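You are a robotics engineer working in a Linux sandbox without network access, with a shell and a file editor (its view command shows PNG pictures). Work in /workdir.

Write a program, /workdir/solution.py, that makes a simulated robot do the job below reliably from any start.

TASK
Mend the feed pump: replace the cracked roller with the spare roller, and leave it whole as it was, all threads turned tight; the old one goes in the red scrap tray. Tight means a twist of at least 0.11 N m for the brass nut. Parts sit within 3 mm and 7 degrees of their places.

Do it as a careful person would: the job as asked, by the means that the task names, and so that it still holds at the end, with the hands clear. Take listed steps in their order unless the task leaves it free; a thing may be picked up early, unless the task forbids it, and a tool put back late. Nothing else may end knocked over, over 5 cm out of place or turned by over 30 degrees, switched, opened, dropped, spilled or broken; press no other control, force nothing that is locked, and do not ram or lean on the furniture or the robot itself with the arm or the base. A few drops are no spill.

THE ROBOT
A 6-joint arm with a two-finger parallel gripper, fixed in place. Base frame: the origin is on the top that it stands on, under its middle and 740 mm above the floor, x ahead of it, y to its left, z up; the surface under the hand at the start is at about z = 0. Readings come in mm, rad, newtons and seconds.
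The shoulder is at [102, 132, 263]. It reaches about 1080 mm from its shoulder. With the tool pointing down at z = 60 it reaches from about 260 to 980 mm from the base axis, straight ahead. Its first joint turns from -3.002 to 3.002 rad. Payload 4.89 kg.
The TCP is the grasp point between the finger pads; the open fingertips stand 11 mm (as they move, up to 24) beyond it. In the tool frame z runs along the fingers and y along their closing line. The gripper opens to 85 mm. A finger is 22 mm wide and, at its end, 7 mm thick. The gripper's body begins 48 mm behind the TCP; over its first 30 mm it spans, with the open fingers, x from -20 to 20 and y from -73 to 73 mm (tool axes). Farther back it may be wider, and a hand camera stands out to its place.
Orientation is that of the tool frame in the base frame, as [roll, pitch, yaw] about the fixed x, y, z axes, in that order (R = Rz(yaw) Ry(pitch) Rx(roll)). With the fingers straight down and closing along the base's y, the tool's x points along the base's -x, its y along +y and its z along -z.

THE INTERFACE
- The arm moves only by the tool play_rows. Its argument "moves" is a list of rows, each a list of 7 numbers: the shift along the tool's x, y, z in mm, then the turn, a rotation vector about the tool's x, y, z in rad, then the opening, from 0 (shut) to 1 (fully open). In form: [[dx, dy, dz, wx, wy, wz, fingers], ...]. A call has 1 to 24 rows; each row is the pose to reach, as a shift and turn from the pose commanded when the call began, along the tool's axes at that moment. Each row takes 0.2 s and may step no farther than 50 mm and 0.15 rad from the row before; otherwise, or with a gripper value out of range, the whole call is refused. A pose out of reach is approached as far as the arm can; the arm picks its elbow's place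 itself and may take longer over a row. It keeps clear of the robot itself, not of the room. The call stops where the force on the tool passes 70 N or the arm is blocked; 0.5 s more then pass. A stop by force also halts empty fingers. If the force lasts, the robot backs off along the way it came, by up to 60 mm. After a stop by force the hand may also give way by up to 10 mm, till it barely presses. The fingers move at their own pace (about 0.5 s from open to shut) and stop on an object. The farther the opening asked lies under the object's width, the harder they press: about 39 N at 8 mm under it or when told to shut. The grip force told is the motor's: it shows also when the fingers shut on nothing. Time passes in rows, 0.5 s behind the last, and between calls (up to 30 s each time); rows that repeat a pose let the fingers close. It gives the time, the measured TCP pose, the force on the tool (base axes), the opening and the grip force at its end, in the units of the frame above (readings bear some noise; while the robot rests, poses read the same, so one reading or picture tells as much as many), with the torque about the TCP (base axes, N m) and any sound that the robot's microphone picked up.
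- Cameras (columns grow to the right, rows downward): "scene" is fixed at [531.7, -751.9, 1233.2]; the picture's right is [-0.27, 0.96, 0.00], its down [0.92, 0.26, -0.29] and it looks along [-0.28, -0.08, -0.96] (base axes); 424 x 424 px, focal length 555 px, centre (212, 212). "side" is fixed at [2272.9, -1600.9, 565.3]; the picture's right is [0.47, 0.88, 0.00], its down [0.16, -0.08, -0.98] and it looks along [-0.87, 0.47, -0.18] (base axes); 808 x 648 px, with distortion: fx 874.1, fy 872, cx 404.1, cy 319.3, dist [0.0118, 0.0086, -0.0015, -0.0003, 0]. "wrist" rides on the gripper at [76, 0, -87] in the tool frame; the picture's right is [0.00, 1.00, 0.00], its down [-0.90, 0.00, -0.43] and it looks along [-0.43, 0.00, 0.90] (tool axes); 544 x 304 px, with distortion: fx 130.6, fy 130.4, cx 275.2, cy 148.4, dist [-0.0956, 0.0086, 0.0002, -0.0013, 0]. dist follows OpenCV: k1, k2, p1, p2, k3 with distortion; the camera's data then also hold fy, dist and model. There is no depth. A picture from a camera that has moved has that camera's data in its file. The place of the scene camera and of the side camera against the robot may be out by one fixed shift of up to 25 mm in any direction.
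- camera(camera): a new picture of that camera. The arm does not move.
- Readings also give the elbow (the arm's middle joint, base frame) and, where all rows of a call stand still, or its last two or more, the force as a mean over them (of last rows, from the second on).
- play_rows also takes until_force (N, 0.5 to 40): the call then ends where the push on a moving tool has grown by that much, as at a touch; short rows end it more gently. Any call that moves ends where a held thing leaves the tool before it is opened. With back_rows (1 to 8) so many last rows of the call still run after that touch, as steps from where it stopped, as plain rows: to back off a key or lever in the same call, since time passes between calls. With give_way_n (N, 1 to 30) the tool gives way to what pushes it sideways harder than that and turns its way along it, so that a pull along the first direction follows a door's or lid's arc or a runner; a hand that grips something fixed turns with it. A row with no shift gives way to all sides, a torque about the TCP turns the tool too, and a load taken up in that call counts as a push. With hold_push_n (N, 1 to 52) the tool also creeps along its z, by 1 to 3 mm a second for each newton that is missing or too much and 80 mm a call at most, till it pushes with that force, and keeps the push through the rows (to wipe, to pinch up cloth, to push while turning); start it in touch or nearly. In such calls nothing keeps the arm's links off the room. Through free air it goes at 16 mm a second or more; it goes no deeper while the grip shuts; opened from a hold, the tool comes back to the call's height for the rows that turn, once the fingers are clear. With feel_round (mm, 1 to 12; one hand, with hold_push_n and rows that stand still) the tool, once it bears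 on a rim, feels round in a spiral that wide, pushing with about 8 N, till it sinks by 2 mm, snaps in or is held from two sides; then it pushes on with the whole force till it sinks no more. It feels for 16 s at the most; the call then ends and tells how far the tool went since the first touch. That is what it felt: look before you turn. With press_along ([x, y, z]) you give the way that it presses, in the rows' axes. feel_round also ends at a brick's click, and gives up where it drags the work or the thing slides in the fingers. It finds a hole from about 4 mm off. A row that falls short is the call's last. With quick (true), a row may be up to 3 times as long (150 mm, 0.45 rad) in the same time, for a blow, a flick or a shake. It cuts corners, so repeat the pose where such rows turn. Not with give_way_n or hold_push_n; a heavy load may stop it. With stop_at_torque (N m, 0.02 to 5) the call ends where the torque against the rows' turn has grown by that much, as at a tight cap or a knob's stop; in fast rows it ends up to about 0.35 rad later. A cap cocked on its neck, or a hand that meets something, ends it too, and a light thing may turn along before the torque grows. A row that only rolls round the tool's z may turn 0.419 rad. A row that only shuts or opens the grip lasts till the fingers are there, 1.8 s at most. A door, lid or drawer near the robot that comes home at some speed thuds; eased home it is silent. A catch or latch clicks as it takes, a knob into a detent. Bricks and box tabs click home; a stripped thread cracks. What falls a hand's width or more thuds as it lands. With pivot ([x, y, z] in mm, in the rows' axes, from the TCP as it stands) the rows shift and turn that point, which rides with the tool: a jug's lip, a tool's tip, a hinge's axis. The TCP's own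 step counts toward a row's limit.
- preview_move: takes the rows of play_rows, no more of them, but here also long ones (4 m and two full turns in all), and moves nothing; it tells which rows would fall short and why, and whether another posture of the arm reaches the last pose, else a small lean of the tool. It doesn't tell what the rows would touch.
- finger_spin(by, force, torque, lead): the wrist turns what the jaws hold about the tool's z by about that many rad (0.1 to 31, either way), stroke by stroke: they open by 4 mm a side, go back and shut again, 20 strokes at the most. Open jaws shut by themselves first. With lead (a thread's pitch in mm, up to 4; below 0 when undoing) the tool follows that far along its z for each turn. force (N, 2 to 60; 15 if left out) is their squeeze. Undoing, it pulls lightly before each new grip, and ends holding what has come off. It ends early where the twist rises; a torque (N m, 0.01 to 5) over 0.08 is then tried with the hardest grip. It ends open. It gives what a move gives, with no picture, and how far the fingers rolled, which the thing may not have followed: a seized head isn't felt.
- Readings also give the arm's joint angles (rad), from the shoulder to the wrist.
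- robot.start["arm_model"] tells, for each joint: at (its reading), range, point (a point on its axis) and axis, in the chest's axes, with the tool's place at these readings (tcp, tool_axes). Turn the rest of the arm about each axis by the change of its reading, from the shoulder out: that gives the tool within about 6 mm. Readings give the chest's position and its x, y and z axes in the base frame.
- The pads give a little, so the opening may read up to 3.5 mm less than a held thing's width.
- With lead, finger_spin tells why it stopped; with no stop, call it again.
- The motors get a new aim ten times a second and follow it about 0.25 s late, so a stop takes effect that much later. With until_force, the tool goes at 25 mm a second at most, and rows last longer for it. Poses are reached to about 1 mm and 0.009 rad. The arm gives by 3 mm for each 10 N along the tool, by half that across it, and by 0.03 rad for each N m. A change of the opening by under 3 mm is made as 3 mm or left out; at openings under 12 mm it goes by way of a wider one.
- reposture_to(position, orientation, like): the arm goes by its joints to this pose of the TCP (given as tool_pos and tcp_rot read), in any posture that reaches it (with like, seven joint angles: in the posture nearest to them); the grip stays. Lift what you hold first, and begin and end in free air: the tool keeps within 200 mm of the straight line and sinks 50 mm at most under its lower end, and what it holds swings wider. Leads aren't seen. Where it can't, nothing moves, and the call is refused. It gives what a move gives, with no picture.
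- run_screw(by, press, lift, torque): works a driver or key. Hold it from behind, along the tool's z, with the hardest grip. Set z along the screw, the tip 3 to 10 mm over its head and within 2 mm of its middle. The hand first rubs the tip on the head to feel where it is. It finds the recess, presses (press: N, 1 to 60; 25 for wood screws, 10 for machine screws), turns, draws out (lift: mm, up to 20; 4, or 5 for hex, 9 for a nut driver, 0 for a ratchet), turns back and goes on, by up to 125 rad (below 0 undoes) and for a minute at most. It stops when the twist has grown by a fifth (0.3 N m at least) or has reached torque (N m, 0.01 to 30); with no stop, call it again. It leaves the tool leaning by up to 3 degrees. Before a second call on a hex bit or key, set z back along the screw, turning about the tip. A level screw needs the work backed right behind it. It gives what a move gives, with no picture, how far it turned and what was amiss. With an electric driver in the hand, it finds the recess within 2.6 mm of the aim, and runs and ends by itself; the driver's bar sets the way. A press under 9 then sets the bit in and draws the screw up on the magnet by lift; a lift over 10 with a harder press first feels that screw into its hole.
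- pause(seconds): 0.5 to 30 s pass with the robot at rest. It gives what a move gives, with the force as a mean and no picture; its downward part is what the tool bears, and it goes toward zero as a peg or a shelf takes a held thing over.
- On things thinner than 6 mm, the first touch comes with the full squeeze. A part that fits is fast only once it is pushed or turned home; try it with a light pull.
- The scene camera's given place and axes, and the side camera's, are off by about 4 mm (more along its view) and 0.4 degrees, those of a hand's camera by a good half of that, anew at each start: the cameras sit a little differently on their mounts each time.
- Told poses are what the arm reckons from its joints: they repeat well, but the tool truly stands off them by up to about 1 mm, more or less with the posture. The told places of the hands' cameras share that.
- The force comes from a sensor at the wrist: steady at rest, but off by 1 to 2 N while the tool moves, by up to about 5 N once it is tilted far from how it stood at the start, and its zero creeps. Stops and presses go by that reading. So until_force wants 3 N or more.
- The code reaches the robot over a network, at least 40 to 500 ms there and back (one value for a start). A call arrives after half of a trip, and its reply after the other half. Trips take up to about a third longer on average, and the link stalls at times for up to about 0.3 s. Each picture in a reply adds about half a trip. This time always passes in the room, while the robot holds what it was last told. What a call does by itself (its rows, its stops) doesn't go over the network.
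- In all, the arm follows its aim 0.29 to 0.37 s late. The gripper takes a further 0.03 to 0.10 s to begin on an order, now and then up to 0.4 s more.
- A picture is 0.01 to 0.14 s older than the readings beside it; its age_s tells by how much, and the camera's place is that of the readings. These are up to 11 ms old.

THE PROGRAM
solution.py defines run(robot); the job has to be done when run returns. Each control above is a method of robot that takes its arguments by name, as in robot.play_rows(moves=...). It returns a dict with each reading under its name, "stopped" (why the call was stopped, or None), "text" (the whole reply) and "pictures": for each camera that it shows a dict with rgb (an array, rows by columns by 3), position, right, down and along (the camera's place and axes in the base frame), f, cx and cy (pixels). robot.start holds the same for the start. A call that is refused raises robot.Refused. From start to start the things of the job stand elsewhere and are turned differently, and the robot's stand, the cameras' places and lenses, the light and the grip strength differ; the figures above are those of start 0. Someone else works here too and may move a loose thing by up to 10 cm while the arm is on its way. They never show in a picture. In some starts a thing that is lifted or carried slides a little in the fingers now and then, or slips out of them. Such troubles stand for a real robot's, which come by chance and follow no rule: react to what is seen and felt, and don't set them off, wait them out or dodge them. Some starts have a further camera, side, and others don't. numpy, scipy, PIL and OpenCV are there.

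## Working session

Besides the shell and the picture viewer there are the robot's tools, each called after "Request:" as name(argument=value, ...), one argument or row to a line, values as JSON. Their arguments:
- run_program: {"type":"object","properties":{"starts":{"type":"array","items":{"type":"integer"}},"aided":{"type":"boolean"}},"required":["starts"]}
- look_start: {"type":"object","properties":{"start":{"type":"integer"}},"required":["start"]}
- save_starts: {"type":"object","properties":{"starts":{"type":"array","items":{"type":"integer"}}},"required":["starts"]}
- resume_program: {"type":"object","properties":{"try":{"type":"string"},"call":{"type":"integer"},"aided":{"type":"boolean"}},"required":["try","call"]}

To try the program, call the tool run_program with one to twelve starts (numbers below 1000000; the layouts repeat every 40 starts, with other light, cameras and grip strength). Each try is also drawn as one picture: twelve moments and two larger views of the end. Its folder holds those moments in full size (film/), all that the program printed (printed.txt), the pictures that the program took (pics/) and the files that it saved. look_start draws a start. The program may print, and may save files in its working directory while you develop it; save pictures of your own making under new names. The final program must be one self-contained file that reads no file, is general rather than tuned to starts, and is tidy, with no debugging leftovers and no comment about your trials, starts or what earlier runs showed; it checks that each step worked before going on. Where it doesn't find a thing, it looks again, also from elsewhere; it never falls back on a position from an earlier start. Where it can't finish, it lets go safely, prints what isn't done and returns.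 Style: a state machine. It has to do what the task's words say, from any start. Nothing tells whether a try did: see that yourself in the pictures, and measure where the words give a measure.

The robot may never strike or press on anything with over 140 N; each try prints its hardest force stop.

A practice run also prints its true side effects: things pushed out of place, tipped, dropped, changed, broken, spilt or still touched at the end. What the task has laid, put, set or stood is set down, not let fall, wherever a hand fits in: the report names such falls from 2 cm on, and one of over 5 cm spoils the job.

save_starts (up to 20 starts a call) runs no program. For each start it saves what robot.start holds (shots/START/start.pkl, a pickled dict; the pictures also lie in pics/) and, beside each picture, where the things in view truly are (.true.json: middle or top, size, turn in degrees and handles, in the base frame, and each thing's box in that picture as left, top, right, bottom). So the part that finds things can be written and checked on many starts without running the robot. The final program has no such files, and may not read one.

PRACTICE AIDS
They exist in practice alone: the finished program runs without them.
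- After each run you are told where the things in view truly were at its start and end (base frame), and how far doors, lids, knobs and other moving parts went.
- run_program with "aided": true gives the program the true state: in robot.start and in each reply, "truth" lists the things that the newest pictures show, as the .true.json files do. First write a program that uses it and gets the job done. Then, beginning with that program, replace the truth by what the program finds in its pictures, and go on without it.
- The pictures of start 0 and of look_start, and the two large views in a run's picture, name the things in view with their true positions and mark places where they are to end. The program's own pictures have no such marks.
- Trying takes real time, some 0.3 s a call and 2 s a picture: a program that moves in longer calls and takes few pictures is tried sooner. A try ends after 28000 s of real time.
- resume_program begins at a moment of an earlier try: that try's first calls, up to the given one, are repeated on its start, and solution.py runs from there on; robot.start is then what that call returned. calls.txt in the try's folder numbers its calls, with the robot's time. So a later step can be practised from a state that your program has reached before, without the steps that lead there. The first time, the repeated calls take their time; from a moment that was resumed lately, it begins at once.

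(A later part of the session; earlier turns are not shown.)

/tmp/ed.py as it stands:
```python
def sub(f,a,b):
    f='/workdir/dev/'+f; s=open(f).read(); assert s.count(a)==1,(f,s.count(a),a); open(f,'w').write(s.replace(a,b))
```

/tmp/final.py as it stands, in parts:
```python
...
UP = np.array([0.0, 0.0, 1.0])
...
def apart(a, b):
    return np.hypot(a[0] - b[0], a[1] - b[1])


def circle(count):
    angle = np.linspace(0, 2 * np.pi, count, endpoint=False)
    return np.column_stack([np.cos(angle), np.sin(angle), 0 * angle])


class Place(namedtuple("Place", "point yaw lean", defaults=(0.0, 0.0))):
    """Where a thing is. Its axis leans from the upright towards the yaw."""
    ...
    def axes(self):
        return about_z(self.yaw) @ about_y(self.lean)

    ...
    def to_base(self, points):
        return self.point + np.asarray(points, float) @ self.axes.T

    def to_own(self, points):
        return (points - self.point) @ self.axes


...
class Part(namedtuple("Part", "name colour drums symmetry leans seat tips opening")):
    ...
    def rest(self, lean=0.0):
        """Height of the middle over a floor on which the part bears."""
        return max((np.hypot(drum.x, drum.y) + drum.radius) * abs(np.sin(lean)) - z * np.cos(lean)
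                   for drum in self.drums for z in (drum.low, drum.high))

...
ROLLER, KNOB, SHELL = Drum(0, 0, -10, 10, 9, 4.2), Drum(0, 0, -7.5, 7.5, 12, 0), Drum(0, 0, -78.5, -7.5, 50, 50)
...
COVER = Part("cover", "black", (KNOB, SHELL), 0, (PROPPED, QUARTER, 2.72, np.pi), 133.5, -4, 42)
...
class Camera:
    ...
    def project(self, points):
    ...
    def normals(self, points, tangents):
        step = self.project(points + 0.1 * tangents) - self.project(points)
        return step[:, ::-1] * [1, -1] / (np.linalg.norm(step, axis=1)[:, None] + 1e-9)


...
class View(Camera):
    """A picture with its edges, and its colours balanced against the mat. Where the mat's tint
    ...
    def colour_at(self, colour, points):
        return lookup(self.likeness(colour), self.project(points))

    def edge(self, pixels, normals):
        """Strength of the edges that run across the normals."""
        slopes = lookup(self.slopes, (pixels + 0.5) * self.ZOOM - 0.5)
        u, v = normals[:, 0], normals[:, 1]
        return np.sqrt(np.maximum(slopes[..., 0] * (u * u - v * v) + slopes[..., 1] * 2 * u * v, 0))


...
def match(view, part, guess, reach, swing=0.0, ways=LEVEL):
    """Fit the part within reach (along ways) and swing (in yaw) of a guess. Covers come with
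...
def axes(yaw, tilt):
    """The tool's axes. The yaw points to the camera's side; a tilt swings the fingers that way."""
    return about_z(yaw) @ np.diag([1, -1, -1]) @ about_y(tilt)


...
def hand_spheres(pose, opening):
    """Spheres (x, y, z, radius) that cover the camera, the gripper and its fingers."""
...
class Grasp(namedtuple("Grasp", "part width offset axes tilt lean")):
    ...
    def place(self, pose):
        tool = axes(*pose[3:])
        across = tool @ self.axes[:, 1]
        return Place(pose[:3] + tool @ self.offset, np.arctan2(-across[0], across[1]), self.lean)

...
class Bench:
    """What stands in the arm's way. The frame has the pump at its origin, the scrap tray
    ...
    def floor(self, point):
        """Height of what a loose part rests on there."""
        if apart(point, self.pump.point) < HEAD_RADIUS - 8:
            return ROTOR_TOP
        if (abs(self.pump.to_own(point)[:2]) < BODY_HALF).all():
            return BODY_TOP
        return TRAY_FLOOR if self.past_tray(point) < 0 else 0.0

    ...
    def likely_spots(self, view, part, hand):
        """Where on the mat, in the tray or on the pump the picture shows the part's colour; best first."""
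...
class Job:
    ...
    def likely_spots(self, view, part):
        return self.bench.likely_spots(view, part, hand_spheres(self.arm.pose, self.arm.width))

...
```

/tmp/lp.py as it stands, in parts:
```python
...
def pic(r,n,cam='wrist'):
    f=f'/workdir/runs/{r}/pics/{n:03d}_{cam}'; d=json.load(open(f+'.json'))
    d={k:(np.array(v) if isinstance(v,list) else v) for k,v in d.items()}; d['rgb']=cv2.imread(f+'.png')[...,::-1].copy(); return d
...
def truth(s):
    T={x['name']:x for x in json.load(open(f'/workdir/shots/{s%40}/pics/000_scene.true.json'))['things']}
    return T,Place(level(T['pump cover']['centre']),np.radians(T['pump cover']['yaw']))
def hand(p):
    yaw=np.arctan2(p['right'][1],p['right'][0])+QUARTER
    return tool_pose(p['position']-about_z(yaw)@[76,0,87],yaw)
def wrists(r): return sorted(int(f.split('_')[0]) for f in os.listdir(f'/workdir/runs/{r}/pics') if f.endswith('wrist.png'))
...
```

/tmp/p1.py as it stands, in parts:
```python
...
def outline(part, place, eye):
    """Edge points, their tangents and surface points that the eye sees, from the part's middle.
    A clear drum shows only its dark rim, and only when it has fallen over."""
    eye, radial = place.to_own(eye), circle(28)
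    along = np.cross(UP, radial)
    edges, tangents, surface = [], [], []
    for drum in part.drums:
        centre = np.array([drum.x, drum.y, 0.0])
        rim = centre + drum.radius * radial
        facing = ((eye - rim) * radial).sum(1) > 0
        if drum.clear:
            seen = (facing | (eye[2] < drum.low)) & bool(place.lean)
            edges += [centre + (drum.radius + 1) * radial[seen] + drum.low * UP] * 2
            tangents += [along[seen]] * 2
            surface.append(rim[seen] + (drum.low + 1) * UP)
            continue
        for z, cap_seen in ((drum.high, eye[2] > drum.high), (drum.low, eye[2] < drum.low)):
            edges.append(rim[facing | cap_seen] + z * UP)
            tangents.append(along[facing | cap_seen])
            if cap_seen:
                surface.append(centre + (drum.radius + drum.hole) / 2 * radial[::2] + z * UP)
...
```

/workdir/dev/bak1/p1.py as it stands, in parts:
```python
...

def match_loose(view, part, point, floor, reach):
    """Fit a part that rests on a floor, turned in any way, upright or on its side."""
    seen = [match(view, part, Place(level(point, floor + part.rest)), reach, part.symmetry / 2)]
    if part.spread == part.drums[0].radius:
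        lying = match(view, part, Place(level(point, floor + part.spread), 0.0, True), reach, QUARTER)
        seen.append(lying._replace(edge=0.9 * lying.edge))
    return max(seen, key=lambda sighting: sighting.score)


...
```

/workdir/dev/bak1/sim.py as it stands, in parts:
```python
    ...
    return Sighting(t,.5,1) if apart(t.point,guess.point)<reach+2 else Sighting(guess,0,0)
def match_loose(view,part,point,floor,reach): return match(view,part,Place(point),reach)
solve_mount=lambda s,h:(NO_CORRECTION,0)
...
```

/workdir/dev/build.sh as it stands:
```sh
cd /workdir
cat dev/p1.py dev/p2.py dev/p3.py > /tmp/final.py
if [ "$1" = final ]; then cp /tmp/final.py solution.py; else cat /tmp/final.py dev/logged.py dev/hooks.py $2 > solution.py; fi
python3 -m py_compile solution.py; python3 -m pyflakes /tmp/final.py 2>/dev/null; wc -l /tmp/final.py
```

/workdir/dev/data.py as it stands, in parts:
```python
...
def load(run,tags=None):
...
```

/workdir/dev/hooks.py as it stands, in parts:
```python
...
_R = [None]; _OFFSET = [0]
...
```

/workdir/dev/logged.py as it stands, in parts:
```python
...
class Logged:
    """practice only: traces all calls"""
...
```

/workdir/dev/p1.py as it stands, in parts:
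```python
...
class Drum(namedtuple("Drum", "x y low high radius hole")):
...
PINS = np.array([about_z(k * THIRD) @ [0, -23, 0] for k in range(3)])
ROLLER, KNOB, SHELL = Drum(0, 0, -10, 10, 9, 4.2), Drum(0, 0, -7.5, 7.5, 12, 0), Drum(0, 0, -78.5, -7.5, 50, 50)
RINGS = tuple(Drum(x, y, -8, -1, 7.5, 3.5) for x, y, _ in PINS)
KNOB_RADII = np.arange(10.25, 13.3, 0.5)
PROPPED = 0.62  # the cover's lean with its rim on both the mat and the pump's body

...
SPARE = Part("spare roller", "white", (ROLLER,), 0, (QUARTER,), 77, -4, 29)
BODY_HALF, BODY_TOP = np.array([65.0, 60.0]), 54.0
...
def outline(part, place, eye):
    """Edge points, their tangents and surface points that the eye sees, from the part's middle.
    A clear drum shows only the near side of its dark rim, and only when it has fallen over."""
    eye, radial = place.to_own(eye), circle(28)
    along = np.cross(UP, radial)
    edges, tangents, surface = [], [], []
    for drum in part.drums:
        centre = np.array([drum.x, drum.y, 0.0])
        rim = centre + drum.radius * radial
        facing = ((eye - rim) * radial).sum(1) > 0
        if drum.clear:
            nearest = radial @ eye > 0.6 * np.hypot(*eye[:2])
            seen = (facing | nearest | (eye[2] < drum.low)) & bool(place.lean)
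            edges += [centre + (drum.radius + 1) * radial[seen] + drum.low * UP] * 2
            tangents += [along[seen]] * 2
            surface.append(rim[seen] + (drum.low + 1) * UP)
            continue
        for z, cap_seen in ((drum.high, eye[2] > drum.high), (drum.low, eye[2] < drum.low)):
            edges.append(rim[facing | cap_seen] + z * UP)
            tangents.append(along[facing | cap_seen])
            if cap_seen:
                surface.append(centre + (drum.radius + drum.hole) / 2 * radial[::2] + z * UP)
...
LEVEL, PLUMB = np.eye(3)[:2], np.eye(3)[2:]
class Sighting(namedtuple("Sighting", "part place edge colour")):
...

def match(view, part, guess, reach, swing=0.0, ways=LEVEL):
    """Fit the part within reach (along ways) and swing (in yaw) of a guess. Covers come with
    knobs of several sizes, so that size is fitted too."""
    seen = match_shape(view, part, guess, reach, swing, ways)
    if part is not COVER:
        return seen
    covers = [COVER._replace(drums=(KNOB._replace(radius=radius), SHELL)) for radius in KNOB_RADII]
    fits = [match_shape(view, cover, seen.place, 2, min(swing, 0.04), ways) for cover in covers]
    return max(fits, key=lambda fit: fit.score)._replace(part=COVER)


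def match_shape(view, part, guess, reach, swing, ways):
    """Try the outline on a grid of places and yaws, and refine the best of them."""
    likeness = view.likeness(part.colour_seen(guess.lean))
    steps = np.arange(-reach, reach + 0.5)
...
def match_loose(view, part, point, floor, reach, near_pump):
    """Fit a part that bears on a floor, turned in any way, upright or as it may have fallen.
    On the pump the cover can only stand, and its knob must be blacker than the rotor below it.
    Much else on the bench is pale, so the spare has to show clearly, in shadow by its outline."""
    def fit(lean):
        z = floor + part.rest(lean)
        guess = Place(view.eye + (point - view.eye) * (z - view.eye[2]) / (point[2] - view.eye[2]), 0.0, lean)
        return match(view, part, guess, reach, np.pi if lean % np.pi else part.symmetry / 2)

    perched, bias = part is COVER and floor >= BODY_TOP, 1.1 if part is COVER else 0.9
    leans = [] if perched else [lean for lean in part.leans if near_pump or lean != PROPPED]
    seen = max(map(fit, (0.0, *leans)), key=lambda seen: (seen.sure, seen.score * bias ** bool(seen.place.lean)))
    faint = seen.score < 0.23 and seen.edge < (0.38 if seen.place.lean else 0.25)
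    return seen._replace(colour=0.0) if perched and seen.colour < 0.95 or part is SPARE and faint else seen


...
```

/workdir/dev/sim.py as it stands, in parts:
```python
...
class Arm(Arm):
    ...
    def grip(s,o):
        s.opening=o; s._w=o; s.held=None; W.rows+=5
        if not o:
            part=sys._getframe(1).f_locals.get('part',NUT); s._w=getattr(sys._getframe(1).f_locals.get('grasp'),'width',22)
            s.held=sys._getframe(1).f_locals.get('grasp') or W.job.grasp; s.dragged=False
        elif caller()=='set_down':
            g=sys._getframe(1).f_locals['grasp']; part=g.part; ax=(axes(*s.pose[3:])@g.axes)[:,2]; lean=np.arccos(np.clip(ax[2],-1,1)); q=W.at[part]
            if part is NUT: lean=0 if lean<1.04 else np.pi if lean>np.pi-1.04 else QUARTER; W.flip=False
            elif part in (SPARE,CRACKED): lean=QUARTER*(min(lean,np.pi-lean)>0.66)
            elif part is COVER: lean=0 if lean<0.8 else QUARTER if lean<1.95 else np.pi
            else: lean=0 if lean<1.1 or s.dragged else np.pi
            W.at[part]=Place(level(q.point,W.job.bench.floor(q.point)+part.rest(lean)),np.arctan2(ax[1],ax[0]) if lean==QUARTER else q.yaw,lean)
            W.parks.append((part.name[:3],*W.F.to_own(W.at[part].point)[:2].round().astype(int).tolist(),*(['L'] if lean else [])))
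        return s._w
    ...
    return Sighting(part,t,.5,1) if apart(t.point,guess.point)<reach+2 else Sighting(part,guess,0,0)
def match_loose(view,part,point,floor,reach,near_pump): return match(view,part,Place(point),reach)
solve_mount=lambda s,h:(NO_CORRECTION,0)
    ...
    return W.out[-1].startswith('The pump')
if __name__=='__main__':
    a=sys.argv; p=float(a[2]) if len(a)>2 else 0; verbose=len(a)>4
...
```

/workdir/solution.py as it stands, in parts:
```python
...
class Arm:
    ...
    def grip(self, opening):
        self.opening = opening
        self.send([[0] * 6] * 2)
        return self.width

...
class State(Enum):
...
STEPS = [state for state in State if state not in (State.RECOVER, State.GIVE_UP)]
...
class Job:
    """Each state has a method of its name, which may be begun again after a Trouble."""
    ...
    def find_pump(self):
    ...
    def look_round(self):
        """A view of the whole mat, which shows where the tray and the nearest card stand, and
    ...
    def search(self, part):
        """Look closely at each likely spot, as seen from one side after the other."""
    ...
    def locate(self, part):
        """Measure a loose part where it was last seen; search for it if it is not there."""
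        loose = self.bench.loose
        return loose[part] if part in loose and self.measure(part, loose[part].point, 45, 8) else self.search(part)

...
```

View /tmp/v.png

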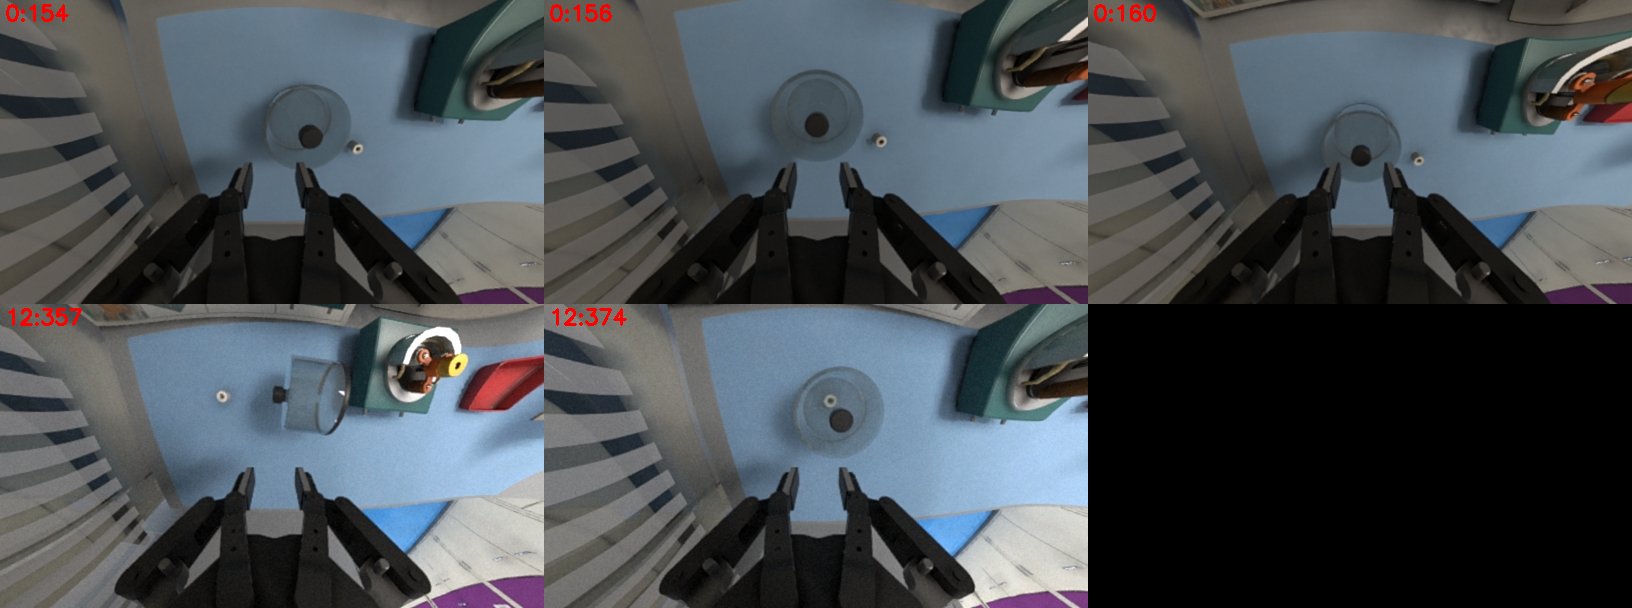

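```bash
cd /workdir; cat > /tmp/lab.py <<'E'
exec(open('/tmp/lp.py').read())
import pickle
from multiprocessing import Pool
def shell(view,place):
    out=[]
    for z,rad in ((SHELL.low,51),(SHELL.high,50)):
        pts=place.to_base(rad*circle(40)+z*UP); nm=view.normals(pts,np.cross(UP,circle(40))@place.axes.T)
        prof=view.edge(view.project(pts)+np.linspace(-1.5,1.5,7)[:,None,None]*nm,nm).max(0); out.append(prof)
    return np.array(out)
def items():
    for r in sorted(os.listdir('runs')):
        if not os.path.exists(f'runs/{r}/shots.jsonl') or r<'043': continue
        S=[json.loads(l) for l in open(f'runs/{r}/shots.jsonl')]; S=[s for s in S if s['cam']=='wrist']; W=wrists(r)[1:]; F=truth(int(r.split('start')[1]))[1]; k=0
        for n in W:
            p=pic(r,n)
            for j in range(k,len(S)):
                R=Rotation.from_euler('xyz',S[j]['tcp_rot']).as_matrix()
                if np.linalg.norm(np.array(S[j]['tool_pos'])+R@[76,0,-87]-p['position'])<0.6 or np.linalg.norm(np.array(S[j]['tool_pos'])+R@[76,0,-87]-p['position'])<8 and len(W)==len(S) and j==k: break
            else: continue
            k=j+1; t=[x for x in S[j]['truth'] if x['name']=='pump cover']
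            if not t: continue
            c=np.array(t[0]['centre'],float); tilt=t[0].get('tilt',0)
            if apart(c,F.point)>90 and apart(c,p['position'])<120 and p['position'][2]<320 and c[2]<70: yield r,n,c,tilt
    for x in pickle.load(open('/tmp/cov_set.pkl','rb')):
        if x[5]<85 and x[4]>=1.9: yield x[0],x[1],x[2]-35.5*UP,0
def work(x):
    r,n,c,tilt=x; v=View(pic(r,n)); a=np.radians(tilt)
    # the knob's true place: the best of the ways in which the cover may point
    cands=[Place(c+35.5*Place(c,y,a).axes[:,2],y,a) for y in (np.arange(0,6.28,.1) if 3<tilt<177 else [0])]
    def sup(pl):
        s=shell(v,pl); return (s/(s+4)).mean()+0.3*v.colour_at('black',pl.point+circle(8)*4).mean()
    pt=max(cands,key=sup).point; out=[]
    for lean in (0,*COVER.leans):
        z=COVER.rest(lean); g=Place(v.eye+(pt-v.eye)*(z-v.eye[2])/(pt[2]-v.eye[2]),0.0,lean)
        s=match(v,COVER,g,10,np.pi if lean%np.pi else 0); out.append((lean,s.edge,s.colour,s.sure,shell(v,s.place)))
    return r,n,tilt,apart(v.eye,pt),out
if __name__=='__main__':
    I=list(items()); import collections; print(len(I),collections.Counter(round(x[3]/10)*10 for x in I))
    with Pool(2) as P: pickle.dump(P.map(work,I),open('/tmp/lab.pkl','wb'))
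E
python3 /tmp/lab.py; for s in 8 12 0 9; do echo $(ls runs/043_start$s/pics | grep -c wrist.png) $(grep -c '"wrist"' runs/043_start$s/shots.jsonl); done
cat > /tmp/lab2.py <<'E'
import pickle,numpy as np,collections
D=pickle.load(open('/tmp/lab.pkl','rb'))
rules={'now':lambda l,e,c,s:e*c*1.1**bool(l),
 'x mean4':lambda l,e,c,s:e*c*(s/(s+4)).mean(),
 'x mean4 b':lambda l,e,c,s:e*c*(s/(s+4)).mean()*1.1**bool(l),
 'x mean8':lambda l,e,c,s:e*c*(s/(s+8)).mean(),
 'x median':lambda l,e,c,s:e*c*np.median(s),
 'x rim med':lambda l,e,c,s:e*c*np.median(s[0]),
 'x q30':lambda l,e,c,s:e*c*np.percentile(s,30)}
for name,f in rules.items():
    m=collections.defaultdict(list)
    for r,n,tilt,off,out in D:
        k=int(np.argmin([abs(np.degrees(o[0])-tilt) for o in out])); sc=[f(o[0],o[1],o[2],o[4]) for o in out]
        m[round(np.degrees(out[k][0]))].append(sc[k]/max(x for j,x in enumerate(sc) if j!=k and (j<3 or k<3)))
    print(f'{name:10s}',' | '.join(f"{k}: n{len(v)} wrong {sum(x<1 for x in v)} min {min(v):.2f} med {np.median(v):.1f}" for k,v in sorted(m.items())))
E
python3 /tmp/lab2.py
```

```text
209 Counter({0: 103, 160: 42, 90: 38, 180: 14, 40: 12})
61 60
104 103
51 50
102 101
now        0: n103 wrong 3 min 0.00 med 1.5 | 36: n12 wrong 8 min 0.61 med 1.0 | 90: n38 wrong 7 min 0.70 med 1.3 | 156: n42 wrong 2 min 0.52 med 1.4 | 180: n14 wrong 2 min 0.25 med 1.6
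x mean4    0: n103 wrong 3 min 0.00 med 3.3 | 36: n12 wrong 0 min 1.19 med 1.6 | 90: n38 wrong 0 min 1.03 med 2.3 | 156: n42 wrong 1 min 0.63 med 2.0 | 180: n14 wrong 1 min 0.61 med 1.9
x mean4 b  0: n103 wrong 3 min 0.00 med 3.0 | 36: n12 wrong 0 min 1.31 med 1.8 | 90: n38 wrong 0 min 1.14 med 2.4 | 156: n42 wrong 1 min 0.63 med 2.1 | 180: n14 wrong 1 min 0.61 med 2.1
x mean8    0: n103 wrong 3 min 0.00 med 3.5 | 36: n12 wrong 0 min 1.24 med 1.9 | 90: n38 wrong 0 min 1.26 med 2.7 | 156: n42 wrong 1 min 0.67 med 2.2 | 180: n14 wrong 1 min 0.76 med 2.0
x median   0: n103 wrong 2 min 0.00 med nan | 36: n12 wrong 1 min 0.92 med 3.7 | 90: n38 wrong 0 min 2.12 med 5.1 | 156: n42 wrong 1 min 0.63 med 3.0 | 180: n14 wrong 0 min 1.37 med 3.1
x rim med  0: n103 wrong 3 min 0.00 med 7.6 | 36: n12 wrong 4 min 0.51 med 2.7 | 90: n38 wrong 0 min 1.98 med 7.7 | 156: n42 wrong 1 min 0.51 med 5.8 | 180: n14 wrong 2 min 0.00 med 8.3
x q30      0: n103 wrong 2 min 0.00 med nan | 36: n12 wrong 0 min 1.14 med 3.8 | 90: n38 wrong 1 min 0.98 med 3.6 | 156: n42 wrong 4 min 0.00 med 2.8 | 180: n14 wrong 3 min 0.00 med 2.7/tmp/lab2.py:14: RuntimeWarning: invalid value encountered in scalar divide
  m[round(np.degrees(out[k][0]))].append(sc[k]/max(x for j,x in enumerate(sc) if j!=k and (j<3 or k<3)))
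```

```bash
cd /workdir; cp dev/bak6/p1.py dev/bak6/p3.py dev/; cat dev/p1.py dev/p2.py dev/p3.py | md5sum; cat > /tmp/e.py <<'E'
exec(open('/tmp/ed.py').read())
sub('sim.py','def match_loose(view,part,point,floor,reach,near_pump):','def match_loose(view,part,point,floor,reach):')
sub('p1.py','''def match(view, part, guess, reach, swing=0.0, ways=LEVEL):
    """Fit the part within reach (along ways) and swing (in yaw) of a guess."""
''','''def match(view, part, guess, reach, swing=0.0, ways=LEVEL):
    """Fit the part within reach (along ways) and swing (in yaw) of a guess. Covers come with
    knobs of several sizes, so that size is fitted too."""
    seen = match_shape(view, part, guess, reach, swing, ways)
    if part is not COVER:
        return seen
    covers = [COVER._replace(drums=(KNOB._replace(radius=radius), SHELL)) for radius in KNOB_RADII]
    fits = [match_shape(view, cover, seen.place, 2, min(swing, 0.04), ways) for cover in covers]
    return max(fits, key=lambda fit: fit.score)._replace(part=COVER)


def match_shape(view, part, guess, reach, swing, ways):
    """Try the outline on a grid of places and yaws, and refine the best of them."""
''')
sub('p1.py','''RINGS = tuple(Drum(x, y, -8, -1, 7.5, 3.5) for x, y, _ in PINS)
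''','''RINGS = tuple(Drum(x, y, -8, -1, 7.5, 3.5) for x, y, _ in PINS)
KNOB_RADII = np.arange(10.25, 13.3, 0.5)
''')
sub('p1.py','''def match_loose(view, part, point, floor, reach):
''','''def shell_support(view, place):
    """How far the picture bears out both faint rims of the cover's clear shell at a place."""
    rims = np.vstack([place.to_base((SHELL.radius + 0.5) * circle(40) + z * UP) for z in (SHELL.low, SHELL.high)])
    normals = view.normals(rims, np.cross(place.axes[:, 2], rims - place.point) / SHELL.radius)
    strength = view.edge(view.project(rims) + np.linspace(-1.5, 1.5, 7)[:, None, None] * normals, normals).max(0)
    return (strength / (strength + 8)).mean()


def match_loose(view, part, point, floor, reach):
''')
sub('p1.py','''    perched, bias = part is COVER and floor >= BODY_TOP, 1.1 if part is COVER else 0.9
    seen = max(map(fit, (0.0,) if perched else (0.0, *part.leans)),
               key=lambda seen: (seen.sure, seen.score * bias ** bool(seen.place.lean)))
''','''    def merit(seen):
        """The cover's knob looks much the same however it leans, so the shell decides."""
        weight = shell_support(view, seen.place) if part is COVER else 0.9 if seen.place.lean else 1.0
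        return seen.sure, seen.score * weight

    perched = part is COVER and floor >= BODY_TOP
    seen = max(map(fit, (0.0,) if perched else (0.0, *part.leans)), key=merit)
''')
E
python3 /tmp/e.py; sh dev/build.sh final; awk 'length>120' solution.py
cat > /tmp/lab3.py <<'E'
src=open('/tmp/lab.py').read().split("def work")[0]; exec(src)
OLD={}; exec(open('/tmp/old.py').read(),OLD)
def work(x):
    r,n,c,tilt=x; p=pic(r,n); v=View(p); a=np.radians(tilt)
    cands=[Place(c+35.5*Place(c,y,a).axes[:,2],y,a) for y in (np.arange(0,6.28,.1) if 3<tilt<177 else [0])]
    pt=max(cands,key=lambda pl:shell_support(v,pl)+0.2*v.colour_at('black',pl.point+circle(8)*4).mean()).point
    new=match_loose(v,COVER,pt,0,10); old=OLD['match_loose'](OLD['View'](p),OLD['COVER'],pt,0,10)
    return r,n,tilt,round(apart(v.eye,pt)),[(round(np.degrees(s.place.lean)),bool(s.sure),round(apart(s.place.point,pt),1)) for s in (old,new)]
if __name__=='__main__':
    import collections
    with Pool(2) as P: D=P.map(work,list(items()))
    for k,name in enumerate(('old','new')):
        C=collections.Counter('unsure' if not d[4][k][1] else 'right' if abs(d[4][k][0]-d[2])<12 else 'WRONG' for d in D); print(name,dict(C))
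    for d in D:
        if not d[4][1][1] or abs(d[4][1][0]-d[2])>=12: print(d)
E
python3 /tmp/lab3.py
```

```text
d6121632a1e27eb3838f40fa524a77fb  -
1465 /tmp/final.py
old {'unsure': 57, 'right': 106, 'WRONG': 46}
new {'unsure': 38, 'right': 167, 'WRONG': 4}
('043_start0', 64, 180, 118, [(36, False, np.float64(74.7)), (36, False, np.float64(74.7))])
('043_start0', 66, 180, 105, [(36, False, np.float64(69.7)), (180, False, np.float64(1.5))])
('043_start12', 62, 156, 75, [(36, False, np.float64(41.9)), (0, False, np.float64(35.4))])
('043_start12', 64, 156, 33, [(156, False, np.float64(7.9)), (156, False, np.float64(8.0))])
('043_start12', 72, 156, 62, [(156, False, np.float64(8.0)), (156, False, np.float64(7.7))])
('043_start12', 159, 0, 36, [(36, False, np.float64(1.9)), (90, False, np.float64(7.7))])
('043_start12', 188, 177, 4, [(180, False, np.float64(2.5)), (180, False, np.float64(2.3))])
('043_start12', 190, 177, 2, [(180, False, np.float64(2.6)), (180, False, np.float64(2.7))])
('043_start12', 212, 90, 77, [(90, False, np.float64(2.8)), (90, False, np.float64(2.6))])
('043_start12', 259, 0, 74, [(36, False, np.float64(8.7)), (36, False, np.float64(7.6))])
('043_start12', 279, 156, 29, [(156, False, np.float64(7.3)), (156, False, np.float64(7.2))])
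('043_start12', 281, 156, 41, [(156, False, np.float64(8.5)), (156, False, np.float64(8.5))])
('043_start12', 285, 156, 40, [(156, False, np.float64(6.3)), (156, False, np.float64(6.0))])
('043_start12', 311, 156, 59, [(156, False, np.float64(6.2)), (156, False, np.float64(6.2))])
('043_start12', 313, 156, 38, [(156, False, np.float64(5.7)), (156, False, np.float64(5.5))])
('043_start12', 321, 156, 54, [(156, False, np.float64(8.5)), (156, False, np.float64(9.7))])
('043_start12', 323, 156, 39, [(156, False, np.float64(6.3)), (156, False, np.float64(5.9))])
('043_start12', 508, 180, 1, [(180, False, np.float64(1.4)), (180, False, np.float64(2.7))])
('043_start8', 70, 156, 2, [(156, False, np.float64(5.0)), (156, False, np.float64(5.0))])
('043_start8', 72, 156, 2, [(156, False, np.float64(5.3)), (156, False, np.float64(5.3))])
('043_start8', 154, 156, 1, [(156, False, np.float64(4.8)), (156, False, np.float64(4.8))])
('043_start8', 157, 156, 1, [(156, False, np.float64(5.1)), (156, False, np.float64(5.1))])
('043_start8', 273, 180, 71, [(180, False, np.float64(2.8)), (180, False, np.float64(2.8))])
('043_start8', 279, 180, 1, [(180, False, np.float64(1.9)), (180, False, np.float64(1.5))])
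('043_start8', 282, 180, 1, [(180, False, np.float64(2.2)), (180, False, np.float64(2.4))])
('043_start9', 65, 156, 4, [(156, False, np.float64(8.5)), (156, False, np.float64(8.7))])
('043_start9', 68, 156, 3, [(156, False, np.float64(6.8)), (156, False, np.float64(6.5))])
('043_start9', 91, 90, 1, [(90, True, np.float64(4.4)), (0, True, np.float64(1.1))])
('043_start9', 216, 156, 5, [(156, False, np.float64(9.3)), (156, False, np.float64(9.3))])
('043_start9', 218, 156, 4, [(156, False, np.float64(7.3)), (156, False, np.float64(7.7))])
('043_start9', 285, 180, 36, [(180, False, np.float64(2.2)), (0, True, np.float64(10.0))])
('043_start9', 287, 180, 38, [(180, False, np.float64(2.2)), (180, False, np.float64(2.2))])
('043_start9', 307, 90, 23, [(90, False, np.float64(3.6)), (0, True, np.float64(4.7))])
('043_start9', 397, 156, 98, [(156, False, np.float64(12.0)), (156, False, np.float64(12.9))])
('043_start9', 399, 156, 4, [(156, False, np.float64(7.7)), (156, False, np.float64(7.8))])
('043_start9', 401, 156, 3, [(156, False, np.float64(7.8)), (156, False, np.float64(7.9))])
('043_start9', 403, 156, 3, [(156, False, np.float64(7.6)), (156, False, np.float64(8.1))])
('043_start9', 420, 156, 2, [(156, False, np.float64(7.9)), (156, False, np.float64(7.4))])
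('043_start9', 458, 90, 67, [(90, False, np.float64(3.0)), (90, False, np.float64(2.8))])
('043_start9', 460, 90, 55, [(90, False, np.float64(2.6)), (90, False, np.float64(2.8))])
('043_start9', 536, 0, 112, [(90, False, np.float64(29.6)), (90, False, np.float64(30.1))])
('042_start5000', 316, 0, 72, [(36, True, np.float64(6.8)), (36, True, np.float64(4.2))])
```

```bash
cd /workdir; cat > /tmp/lab4.py <<'E'
src=open('/tmp/lab.py').read().split("def work")[0]; exec(src)
def allfits(v,pt):
    out=[]
    for lean in (0,*COVER.leans):
        z=COVER.rest(lean); g=Place(v.eye+(pt-v.eye)*(z-v.eye[2])/(pt[2]-v.eye[2]),0.0,lean)
        s=match(v,COVER,g,12,np.pi if lean%np.pi else 0); out.append((round(np.degrees(lean)),s.edge,s.colour,shell_support(v,s.place),apart(s.place.point,pt)))
    return out
def work(x):
    r,n,c,tilt=x; v=View(pic(r,n)); a=np.radians(tilt)
    cands=[Place(c+35.5*Place(c,y,a).axes[:,2],y,a) for y in (np.arange(0,6.28,.1) if 3<tilt<177 else [0])]
    pt=max(cands,key=lambda pl:shell_support(v,pl)+0.2*v.colour_at('black',pl.point+circle(8)*4).mean()).point
    return r,n,tilt,apart(v.eye,pt),allfits(v,pt)
def false(r):
    # dark spots that are not the cover, in pictures taken while it is on the pump or far away
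    s=int(r.split('start')[1]); T,F=truth(s); out=[]; W=wrists(r)
    cov=[x[2] for x in pickle.load(open('/tmp/cov_set.pkl','rb')) if x[0]==r and x[5]<85 and x[4]>=1.9]
    B=Bench(F); B.tray=F.to_base([270,-5,0]); B.card_foot=60; B.fitted=set()
    for n in W[16::4]:
        p=pic(r,n); v=View(p)
        if p['along'][2]>-0.85: continue
        for pt in B.likely_spots(v,COVER,hand_spheres(hand(p),35))[:2]:
            if B.floor(pt)<50 and all(apart(pt,c)>130 for c in cov) and apart(pt,v.eye)<260: out.append((r,n,F.to_own(pt).round(),allfits(v,pt)))
    return out
if __name__=='__main__':
    R=[r for r in sorted(os.listdir('runs')) if r.startswith('042_') and r[-4:]!='5028']
    with Pool(2) as P: pickle.dump((P.map(work,list(items())),sum(P.map(false,R),[])),open('/tmp/lab4.pkl','wb'))
E
timeout 570 python3 /tmp/lab4.py; cat > /tmp/lab5.py <<'E'
import pickle,numpy as np,collections
np.set_printoptions(precision=2,suppress=True,linewidth=200)
D,Fa=pickle.load(open('/tmp/lab4.pkl','rb'))
q=lambda a:np.percentile(a,[0,5,25,50,100])
m=collections.defaultdict(list)
for r,n,tilt,off,out in D:
    b=max(out,key=lambda o:o[1]*o[2]*o[3]); m[b[0] if abs(b[0]-tilt)<12 else 'wrong'].append(b)
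    if abs(b[0]-tilt)>=12: print(r,n,tilt,round(off),np.array(b))
for k,v in m.items():
    v=np.array(v); print(k,len(v),'edge',q(v[:,1]),'col',q(v[:,2]),'score',q(v[:,1]*v[:,2]),'shell',q(v[:,3]))
print('false',len(Fa))
B=sorted(((max(o[3],key=lambda o:o[1]*o[2]*o[3]),o) for o in Fa),key=lambda t:-t[0][1]*t[0][2]*t[0][3])
for b,o in B[:12]: print(o[0],o[1],o[2],np.array(b))
E
python3 /tmp/lab5.py
```

```text
043_start0 64 180 118 [36.    0.11  0.53  0.09 74.72]
043_start12 62 156 75 [ 0.    0.14  0.75  0.18 35.44]
043_start12 159 0 36 [90.    0.18  0.36  0.32  7.7 ]
043_start12 259 0 74 [36.    0.41  0.27  0.3   7.64]
043_start9 536 0 112 [90.    0.04  0.1   0.11 30.11]
042_start5000 316 0 72 [36.    0.63  1.    0.26  4.18]
wrong 6 edge [0.04 0.06 0.12 0.16 0.63] col [0.1  0.14 0.29 0.44 1.  ] score [0.   0.02 0.06 0.09 0.63] shell [0.09 0.1  0.13 0.22 0.32]
180 13 edge [0.16 0.2  0.25 0.29 0.55] col [0.21 0.42 0.63 0.68 0.99] score [0.03 0.09 0.16 0.19 0.54] shell [0.28 0.3  0.46 0.51 0.56]
90 38 edge [0.22 0.25 0.3  0.34 0.56] col [0.46 0.55 0.75 0.82 0.99] score [0.11 0.16 0.23 0.28 0.56] shell [0.34 0.35 0.38 0.4  0.51]
0 99 edge [0.35 0.4  0.44 0.49 0.75] col [0.99 1.   1.   1.   1.  ] score [0.35 0.4  0.44 0.49 0.75] shell [0.16 0.25 0.36 0.4  0.56]
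36 12 edge [0.37 0.37 0.4  0.42 0.58] col [0.74 0.74 0.76 0.79 1.  ] score [0.28 0.28 0.3  0.33 0.58] shell [0.16 0.17 0.19 0.44 0.47]
156 41 edge [0.17 0.2  0.26 0.28 0.41] col [0.38 0.47 0.53 0.68 0.8 ] score [0.09 0.09 0.15 0.19 0.26] shell [0.27 0.29 0.35 0.38 0.58]
false 59
042_start5002 59 [-380. -180.   17.] [90.    0.37  0.73  0.27 19.63]
042_start5004 303 [-464. -210.   11.] [90.    0.23  0.72  0.4  39.9 ]
042_start5010 61 [-382. -172.   11.] [90.    0.36  0.75  0.23 25.05]
042_start5020 64 [-362. -172.   11.] [90.    0.37  0.73  0.23 23.72]
042_start5033 63 [-238. -184.   11.] [90.    0.42  0.63  0.22 28.13]
042_start5033 227 [190.   0.  97.] [36.    0.23  0.97  0.25 10.17]
042_start5033 204 [314. -66.  54.] [ 0.    0.29  0.97  0.2  63.73]
042_start5004 62 [-466. -204.   11.] [90.    0.19  0.9   0.32 33.33]
042_start5034 63 [-364. -176.   17.] [90.    0.35  0.72  0.2  21.75]
042_start5009 203 [-65. -38. 142.] [ 90.     0.17   0.87   0.34 543.  ]
042_start5033 327 [-464. -174.   11.] [90.    0.16  0.94  0.32 34.79]
042_start5004 229 [184. -54.  97.] [36.    0.26  0.99  0.19  4.  ]
```

```bash
cd /workdir; for s in 8 12 9; do grep -E "M .*(2\.7|3\.1) cover" runs/043_start$s/trace.txt | awk '($3 ~ /2.7/ && /T156/) || ($3 ~ /3.1/ && /T1[78]/) {e=substr($5,2); c=substr($6,2); printf "%.2f ", e*c}'; echo; done; python3 - <<'E'
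import pickle,numpy as np
D,Fa=pickle.load(open('/tmp/lab4.pkl','rb'))
for d in D:
    if d[:2]==('042_start5000',316): print(np.round(d[4],2))
for s in ('8','12','9'): print([round(o[1]*o[2],2) for d in D if d[0]=='043_start'+s and d[2]==156 for o in d[4] if o[0]==156])
E
```

```text
0.27 0.26 0.27 0.26 0.43 0.45 0.37 0.00 0.18 0.18 0.42 0.43 0.43 0.28 0.43 
0.02 0.36 0.40 0.40 0.40 0.26 0.28 0.44 0.44 0.43 0.41 0.30 0.28 
0.37 0.34 0.40 0.38 0.31 0.27 0.42 0.43 0.02 0.34 0.39 0.40 0.40 0.00 0.46 0.38 0.39 0.40 0.40 
[[0.000e+00 4.500e-01 1.000e+00 3.500e-01 2.460e+00]
 [3.600e+01 6.300e-01 1.000e+00 2.600e-01 4.180e+00]
 [9.000e+01 2.600e-01 8.400e-01 2.800e-01 1.876e+01]
 [1.560e+02 1.600e-01 6.600e-01 1.800e-01 3.456e+01]
 [1.800e+02 1.600e-01 6.500e-01 3.000e-01 4.469e+01]]
[np.float64(0.17), np.float64(0.15), np.float64(0.17), np.float64(0.15), np.float64(0.24), np.float64(0.25), np.float64(0.2), np.float64(0.21), np.float64(0.26)]
[np.float64(0.07), np.float64(0.11), np.float64(0.2), np.float64(0.23), np.float64(0.24), np.float64(0.23), np.float64(0.09), np.float64(0.09), np.float64(0.13), np.float64(0.21), np.float64(0.09), np.float64(0.13), np.float64(0.13), np.float64(0.14), np.float64(0.22), np.float64(0.21), np.float64(0.23), np.float64(0.25)]
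[np.float64(0.17), np.float64(0.16), np.float64(0.21), np.float64(0.2), np.float64(0.14), np.float64(0.14), np.float64(0.2), np.float64(0.22), np.float64(0.23), np.float64(0.2), np.float64(0.19), np.float64(0.17), np.float64(0.18), np.float64(0.19), np.float64(0.18)]
```

```bash
cd /workdir; cat > /tmp/e.py <<'E'
exec(open('/tmp/ed.py').read())
sub('p1.py','''    A clear drum shows only its dark rim, and only when it has fallen over."""''','''    A clear drum shows only the near side of its dark rim, and only when it has fallen over."""''')
sub('p1.py','''            seen = (facing | (eye[2] < drum.low)) & bool(place.lean)
''','''            nearest = radial @ eye > 0.6 * np.hypot(*eye[:2])
            seen = (facing | nearest | (eye[2] < drum.low)) & bool(place.lean)
''')
E
python3 /tmp/e.py; sh dev/build.sh final; python3 /tmp/lab3.py | grep -E "^old|^new|True, np.float64\([0-9.]*\)\)\]"; grep MOUNT runs/043_start0/trace.txt; sed -n '141,144p' runs/043_start0/calls.txt
M=$(grep MOUNT runs/043_start0/trace.txt | sed 's/.*MOUNT //; s/\] \[/],[/; s/\] [0-9.]*$/]/')
cat > dev/xres.py <<E

def run(robot):
    _R[0] = robot = Logged(robot)
    job = Job(robot); job.arm.grip(42); a, b = $M
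    job.mount = np.append(a, np.radians(b))
    job.bench = Bench(job.find_pump()); job.bench.fitted.discard(COVER); job.look_round(); job.search(SPARE)
    job.in_doubt = COVER
    STEPS[:] = [State.FIT_COVER, State.WITHDRAW, State.DONE]
    print('seen', np.degrees(job.locate(COVER).lean))
    job.run()
E
sh dev/build.sh dev dev/xres.py; tail -12 solution.py | head -5
```

```text
1466 /tmp/final.py
old {'unsure': 57, 'right': 106, 'WRONG': 46}
new {'unsure': 38, 'right': 167, 'WRONG': 4}
('043_start0', 231, 36, 78, [(36, True, np.float64(2.0)), (0, True, np.float64(7.0))])
('043_start9', 91, 90, 1, [(90, True, np.float64(4.4)), (0, True, np.float64(1.1))])
('043_start9', 285, 180, 36, [(180, False, np.float64(2.2)), (0, True, np.float64(10.0))])
('043_start9', 307, 90, 23, [(90, False, np.float64(3.6)), (0, True, np.float64(4.7))])
   # MOUNT [1.33, 1.26, 0.03] [-0.03, 0.11, -0.15] 0.08
141 295.8 s play_rows
142 301.6 s pause
143 301.9 s camera
144 304.0 s play_rows
1466 /tmp/final.py
    _recover(self)
Job.recover = _saving_recover

def run(robot):
    _R[0] = robot = Logged(robot)
```

Request:
resume_program(
  try="043_start0",
  call=143,
)

```text
start 0: the program ran to its end; ended at 407 s after 55 calls; force stops 0; side effects: none; picture: runs/044_start0/film.png
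truly, at the start (base frame, mm): spare roller middle [64.0, -834.0, 10.0], turned -148.0 degrees; roller retainer middle [215.0, -766.0, 95.0], turned 0.0 degrees; brass nut middle [215.0, -760.0, 110.0], turned 0.0 degrees; pump cover middle [215.0, -760.0, 98.0], turned 0.0 degrees; cracked roller middle [215.0, -783.0, 77.0], turned 0.0 degrees; red scrap tray inside top [485.0, -765.0, 4.0], turned 0.0 degrees; thumb nut middle [447.0, -200.0, 8.0], turned 180.0 degrees
truly, at the end (base frame, mm): spare roller middle [52.0, -888.0, 10.0], turned -77.0 degrees; roller retainer middle [215.0, -766.0, 95.0], turned 0.0 degrees; brass nut middle [215.0, -760.0, 110.0], turned 0.0 degrees; pump cover middle [215.0, -760.0, 98.0], turned 59.0 degrees; cracked roller middle [215.0, -783.0, 77.0], turned 0.0 degrees; red scrap tray inside top [485.0, -765.0, 4.0], turned 0.0 degrees; feed pump middle [215.0, -766.0, 57.0], turned 0.0 degrees; fermenter leaflet middle [380.0, -564.0, 133.0], turned 180.0 degrees; scrap tray middle [485.0, -765.0, 11.0], turned 0.0 degrees; pump leaflet middle [-70.0, -555.0, 133.0], turned 2.0 degrees
seen 35.52338329811104
The pump is mended.
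```

```bash
cd /workdir; cat > /tmp/e.py <<'E'
exec(open('/tmp/ed.py').read())
sub('p1.py','''        weight = shell_support(view, seen.place) if part is COVER else 0.9 if seen.place.lean else 1.0
        return seen.sure, seen.score * weight
''','''        if part is COVER:
            return seen.score * shell_support(view, seen.place)
        return seen.sure, seen.score * (0.9 if seen.place.lean else 1.0)
''')
E
python3 /tmp/e.py; sh dev/build.sh final; awk 'length>120' solution.py; python3 /tmp/lab3.py | grep -E "^old|^new|True, np.float64\([0-9.]*\)\)\]"; diff /tmp/old.py solution.py | grep -c '^[<>]'; md5sum solution.py; mkdir -p dev/bak7; cp dev/p[123].py solution.py dev/bak7/
```

```text
1467 /tmp/final.py
old {'unsure': 57, 'right': 106, 'WRONG': 46}
new {'unsure': 41, 'right': 167, 'WRONG': 1}
('043_start0', 231, 36, 78, [(36, True, np.float64(2.0)), (0, True, np.float64(7.0))])
38
2af0acc792ba46d860d8fb0c68ccceae  solution.py
```

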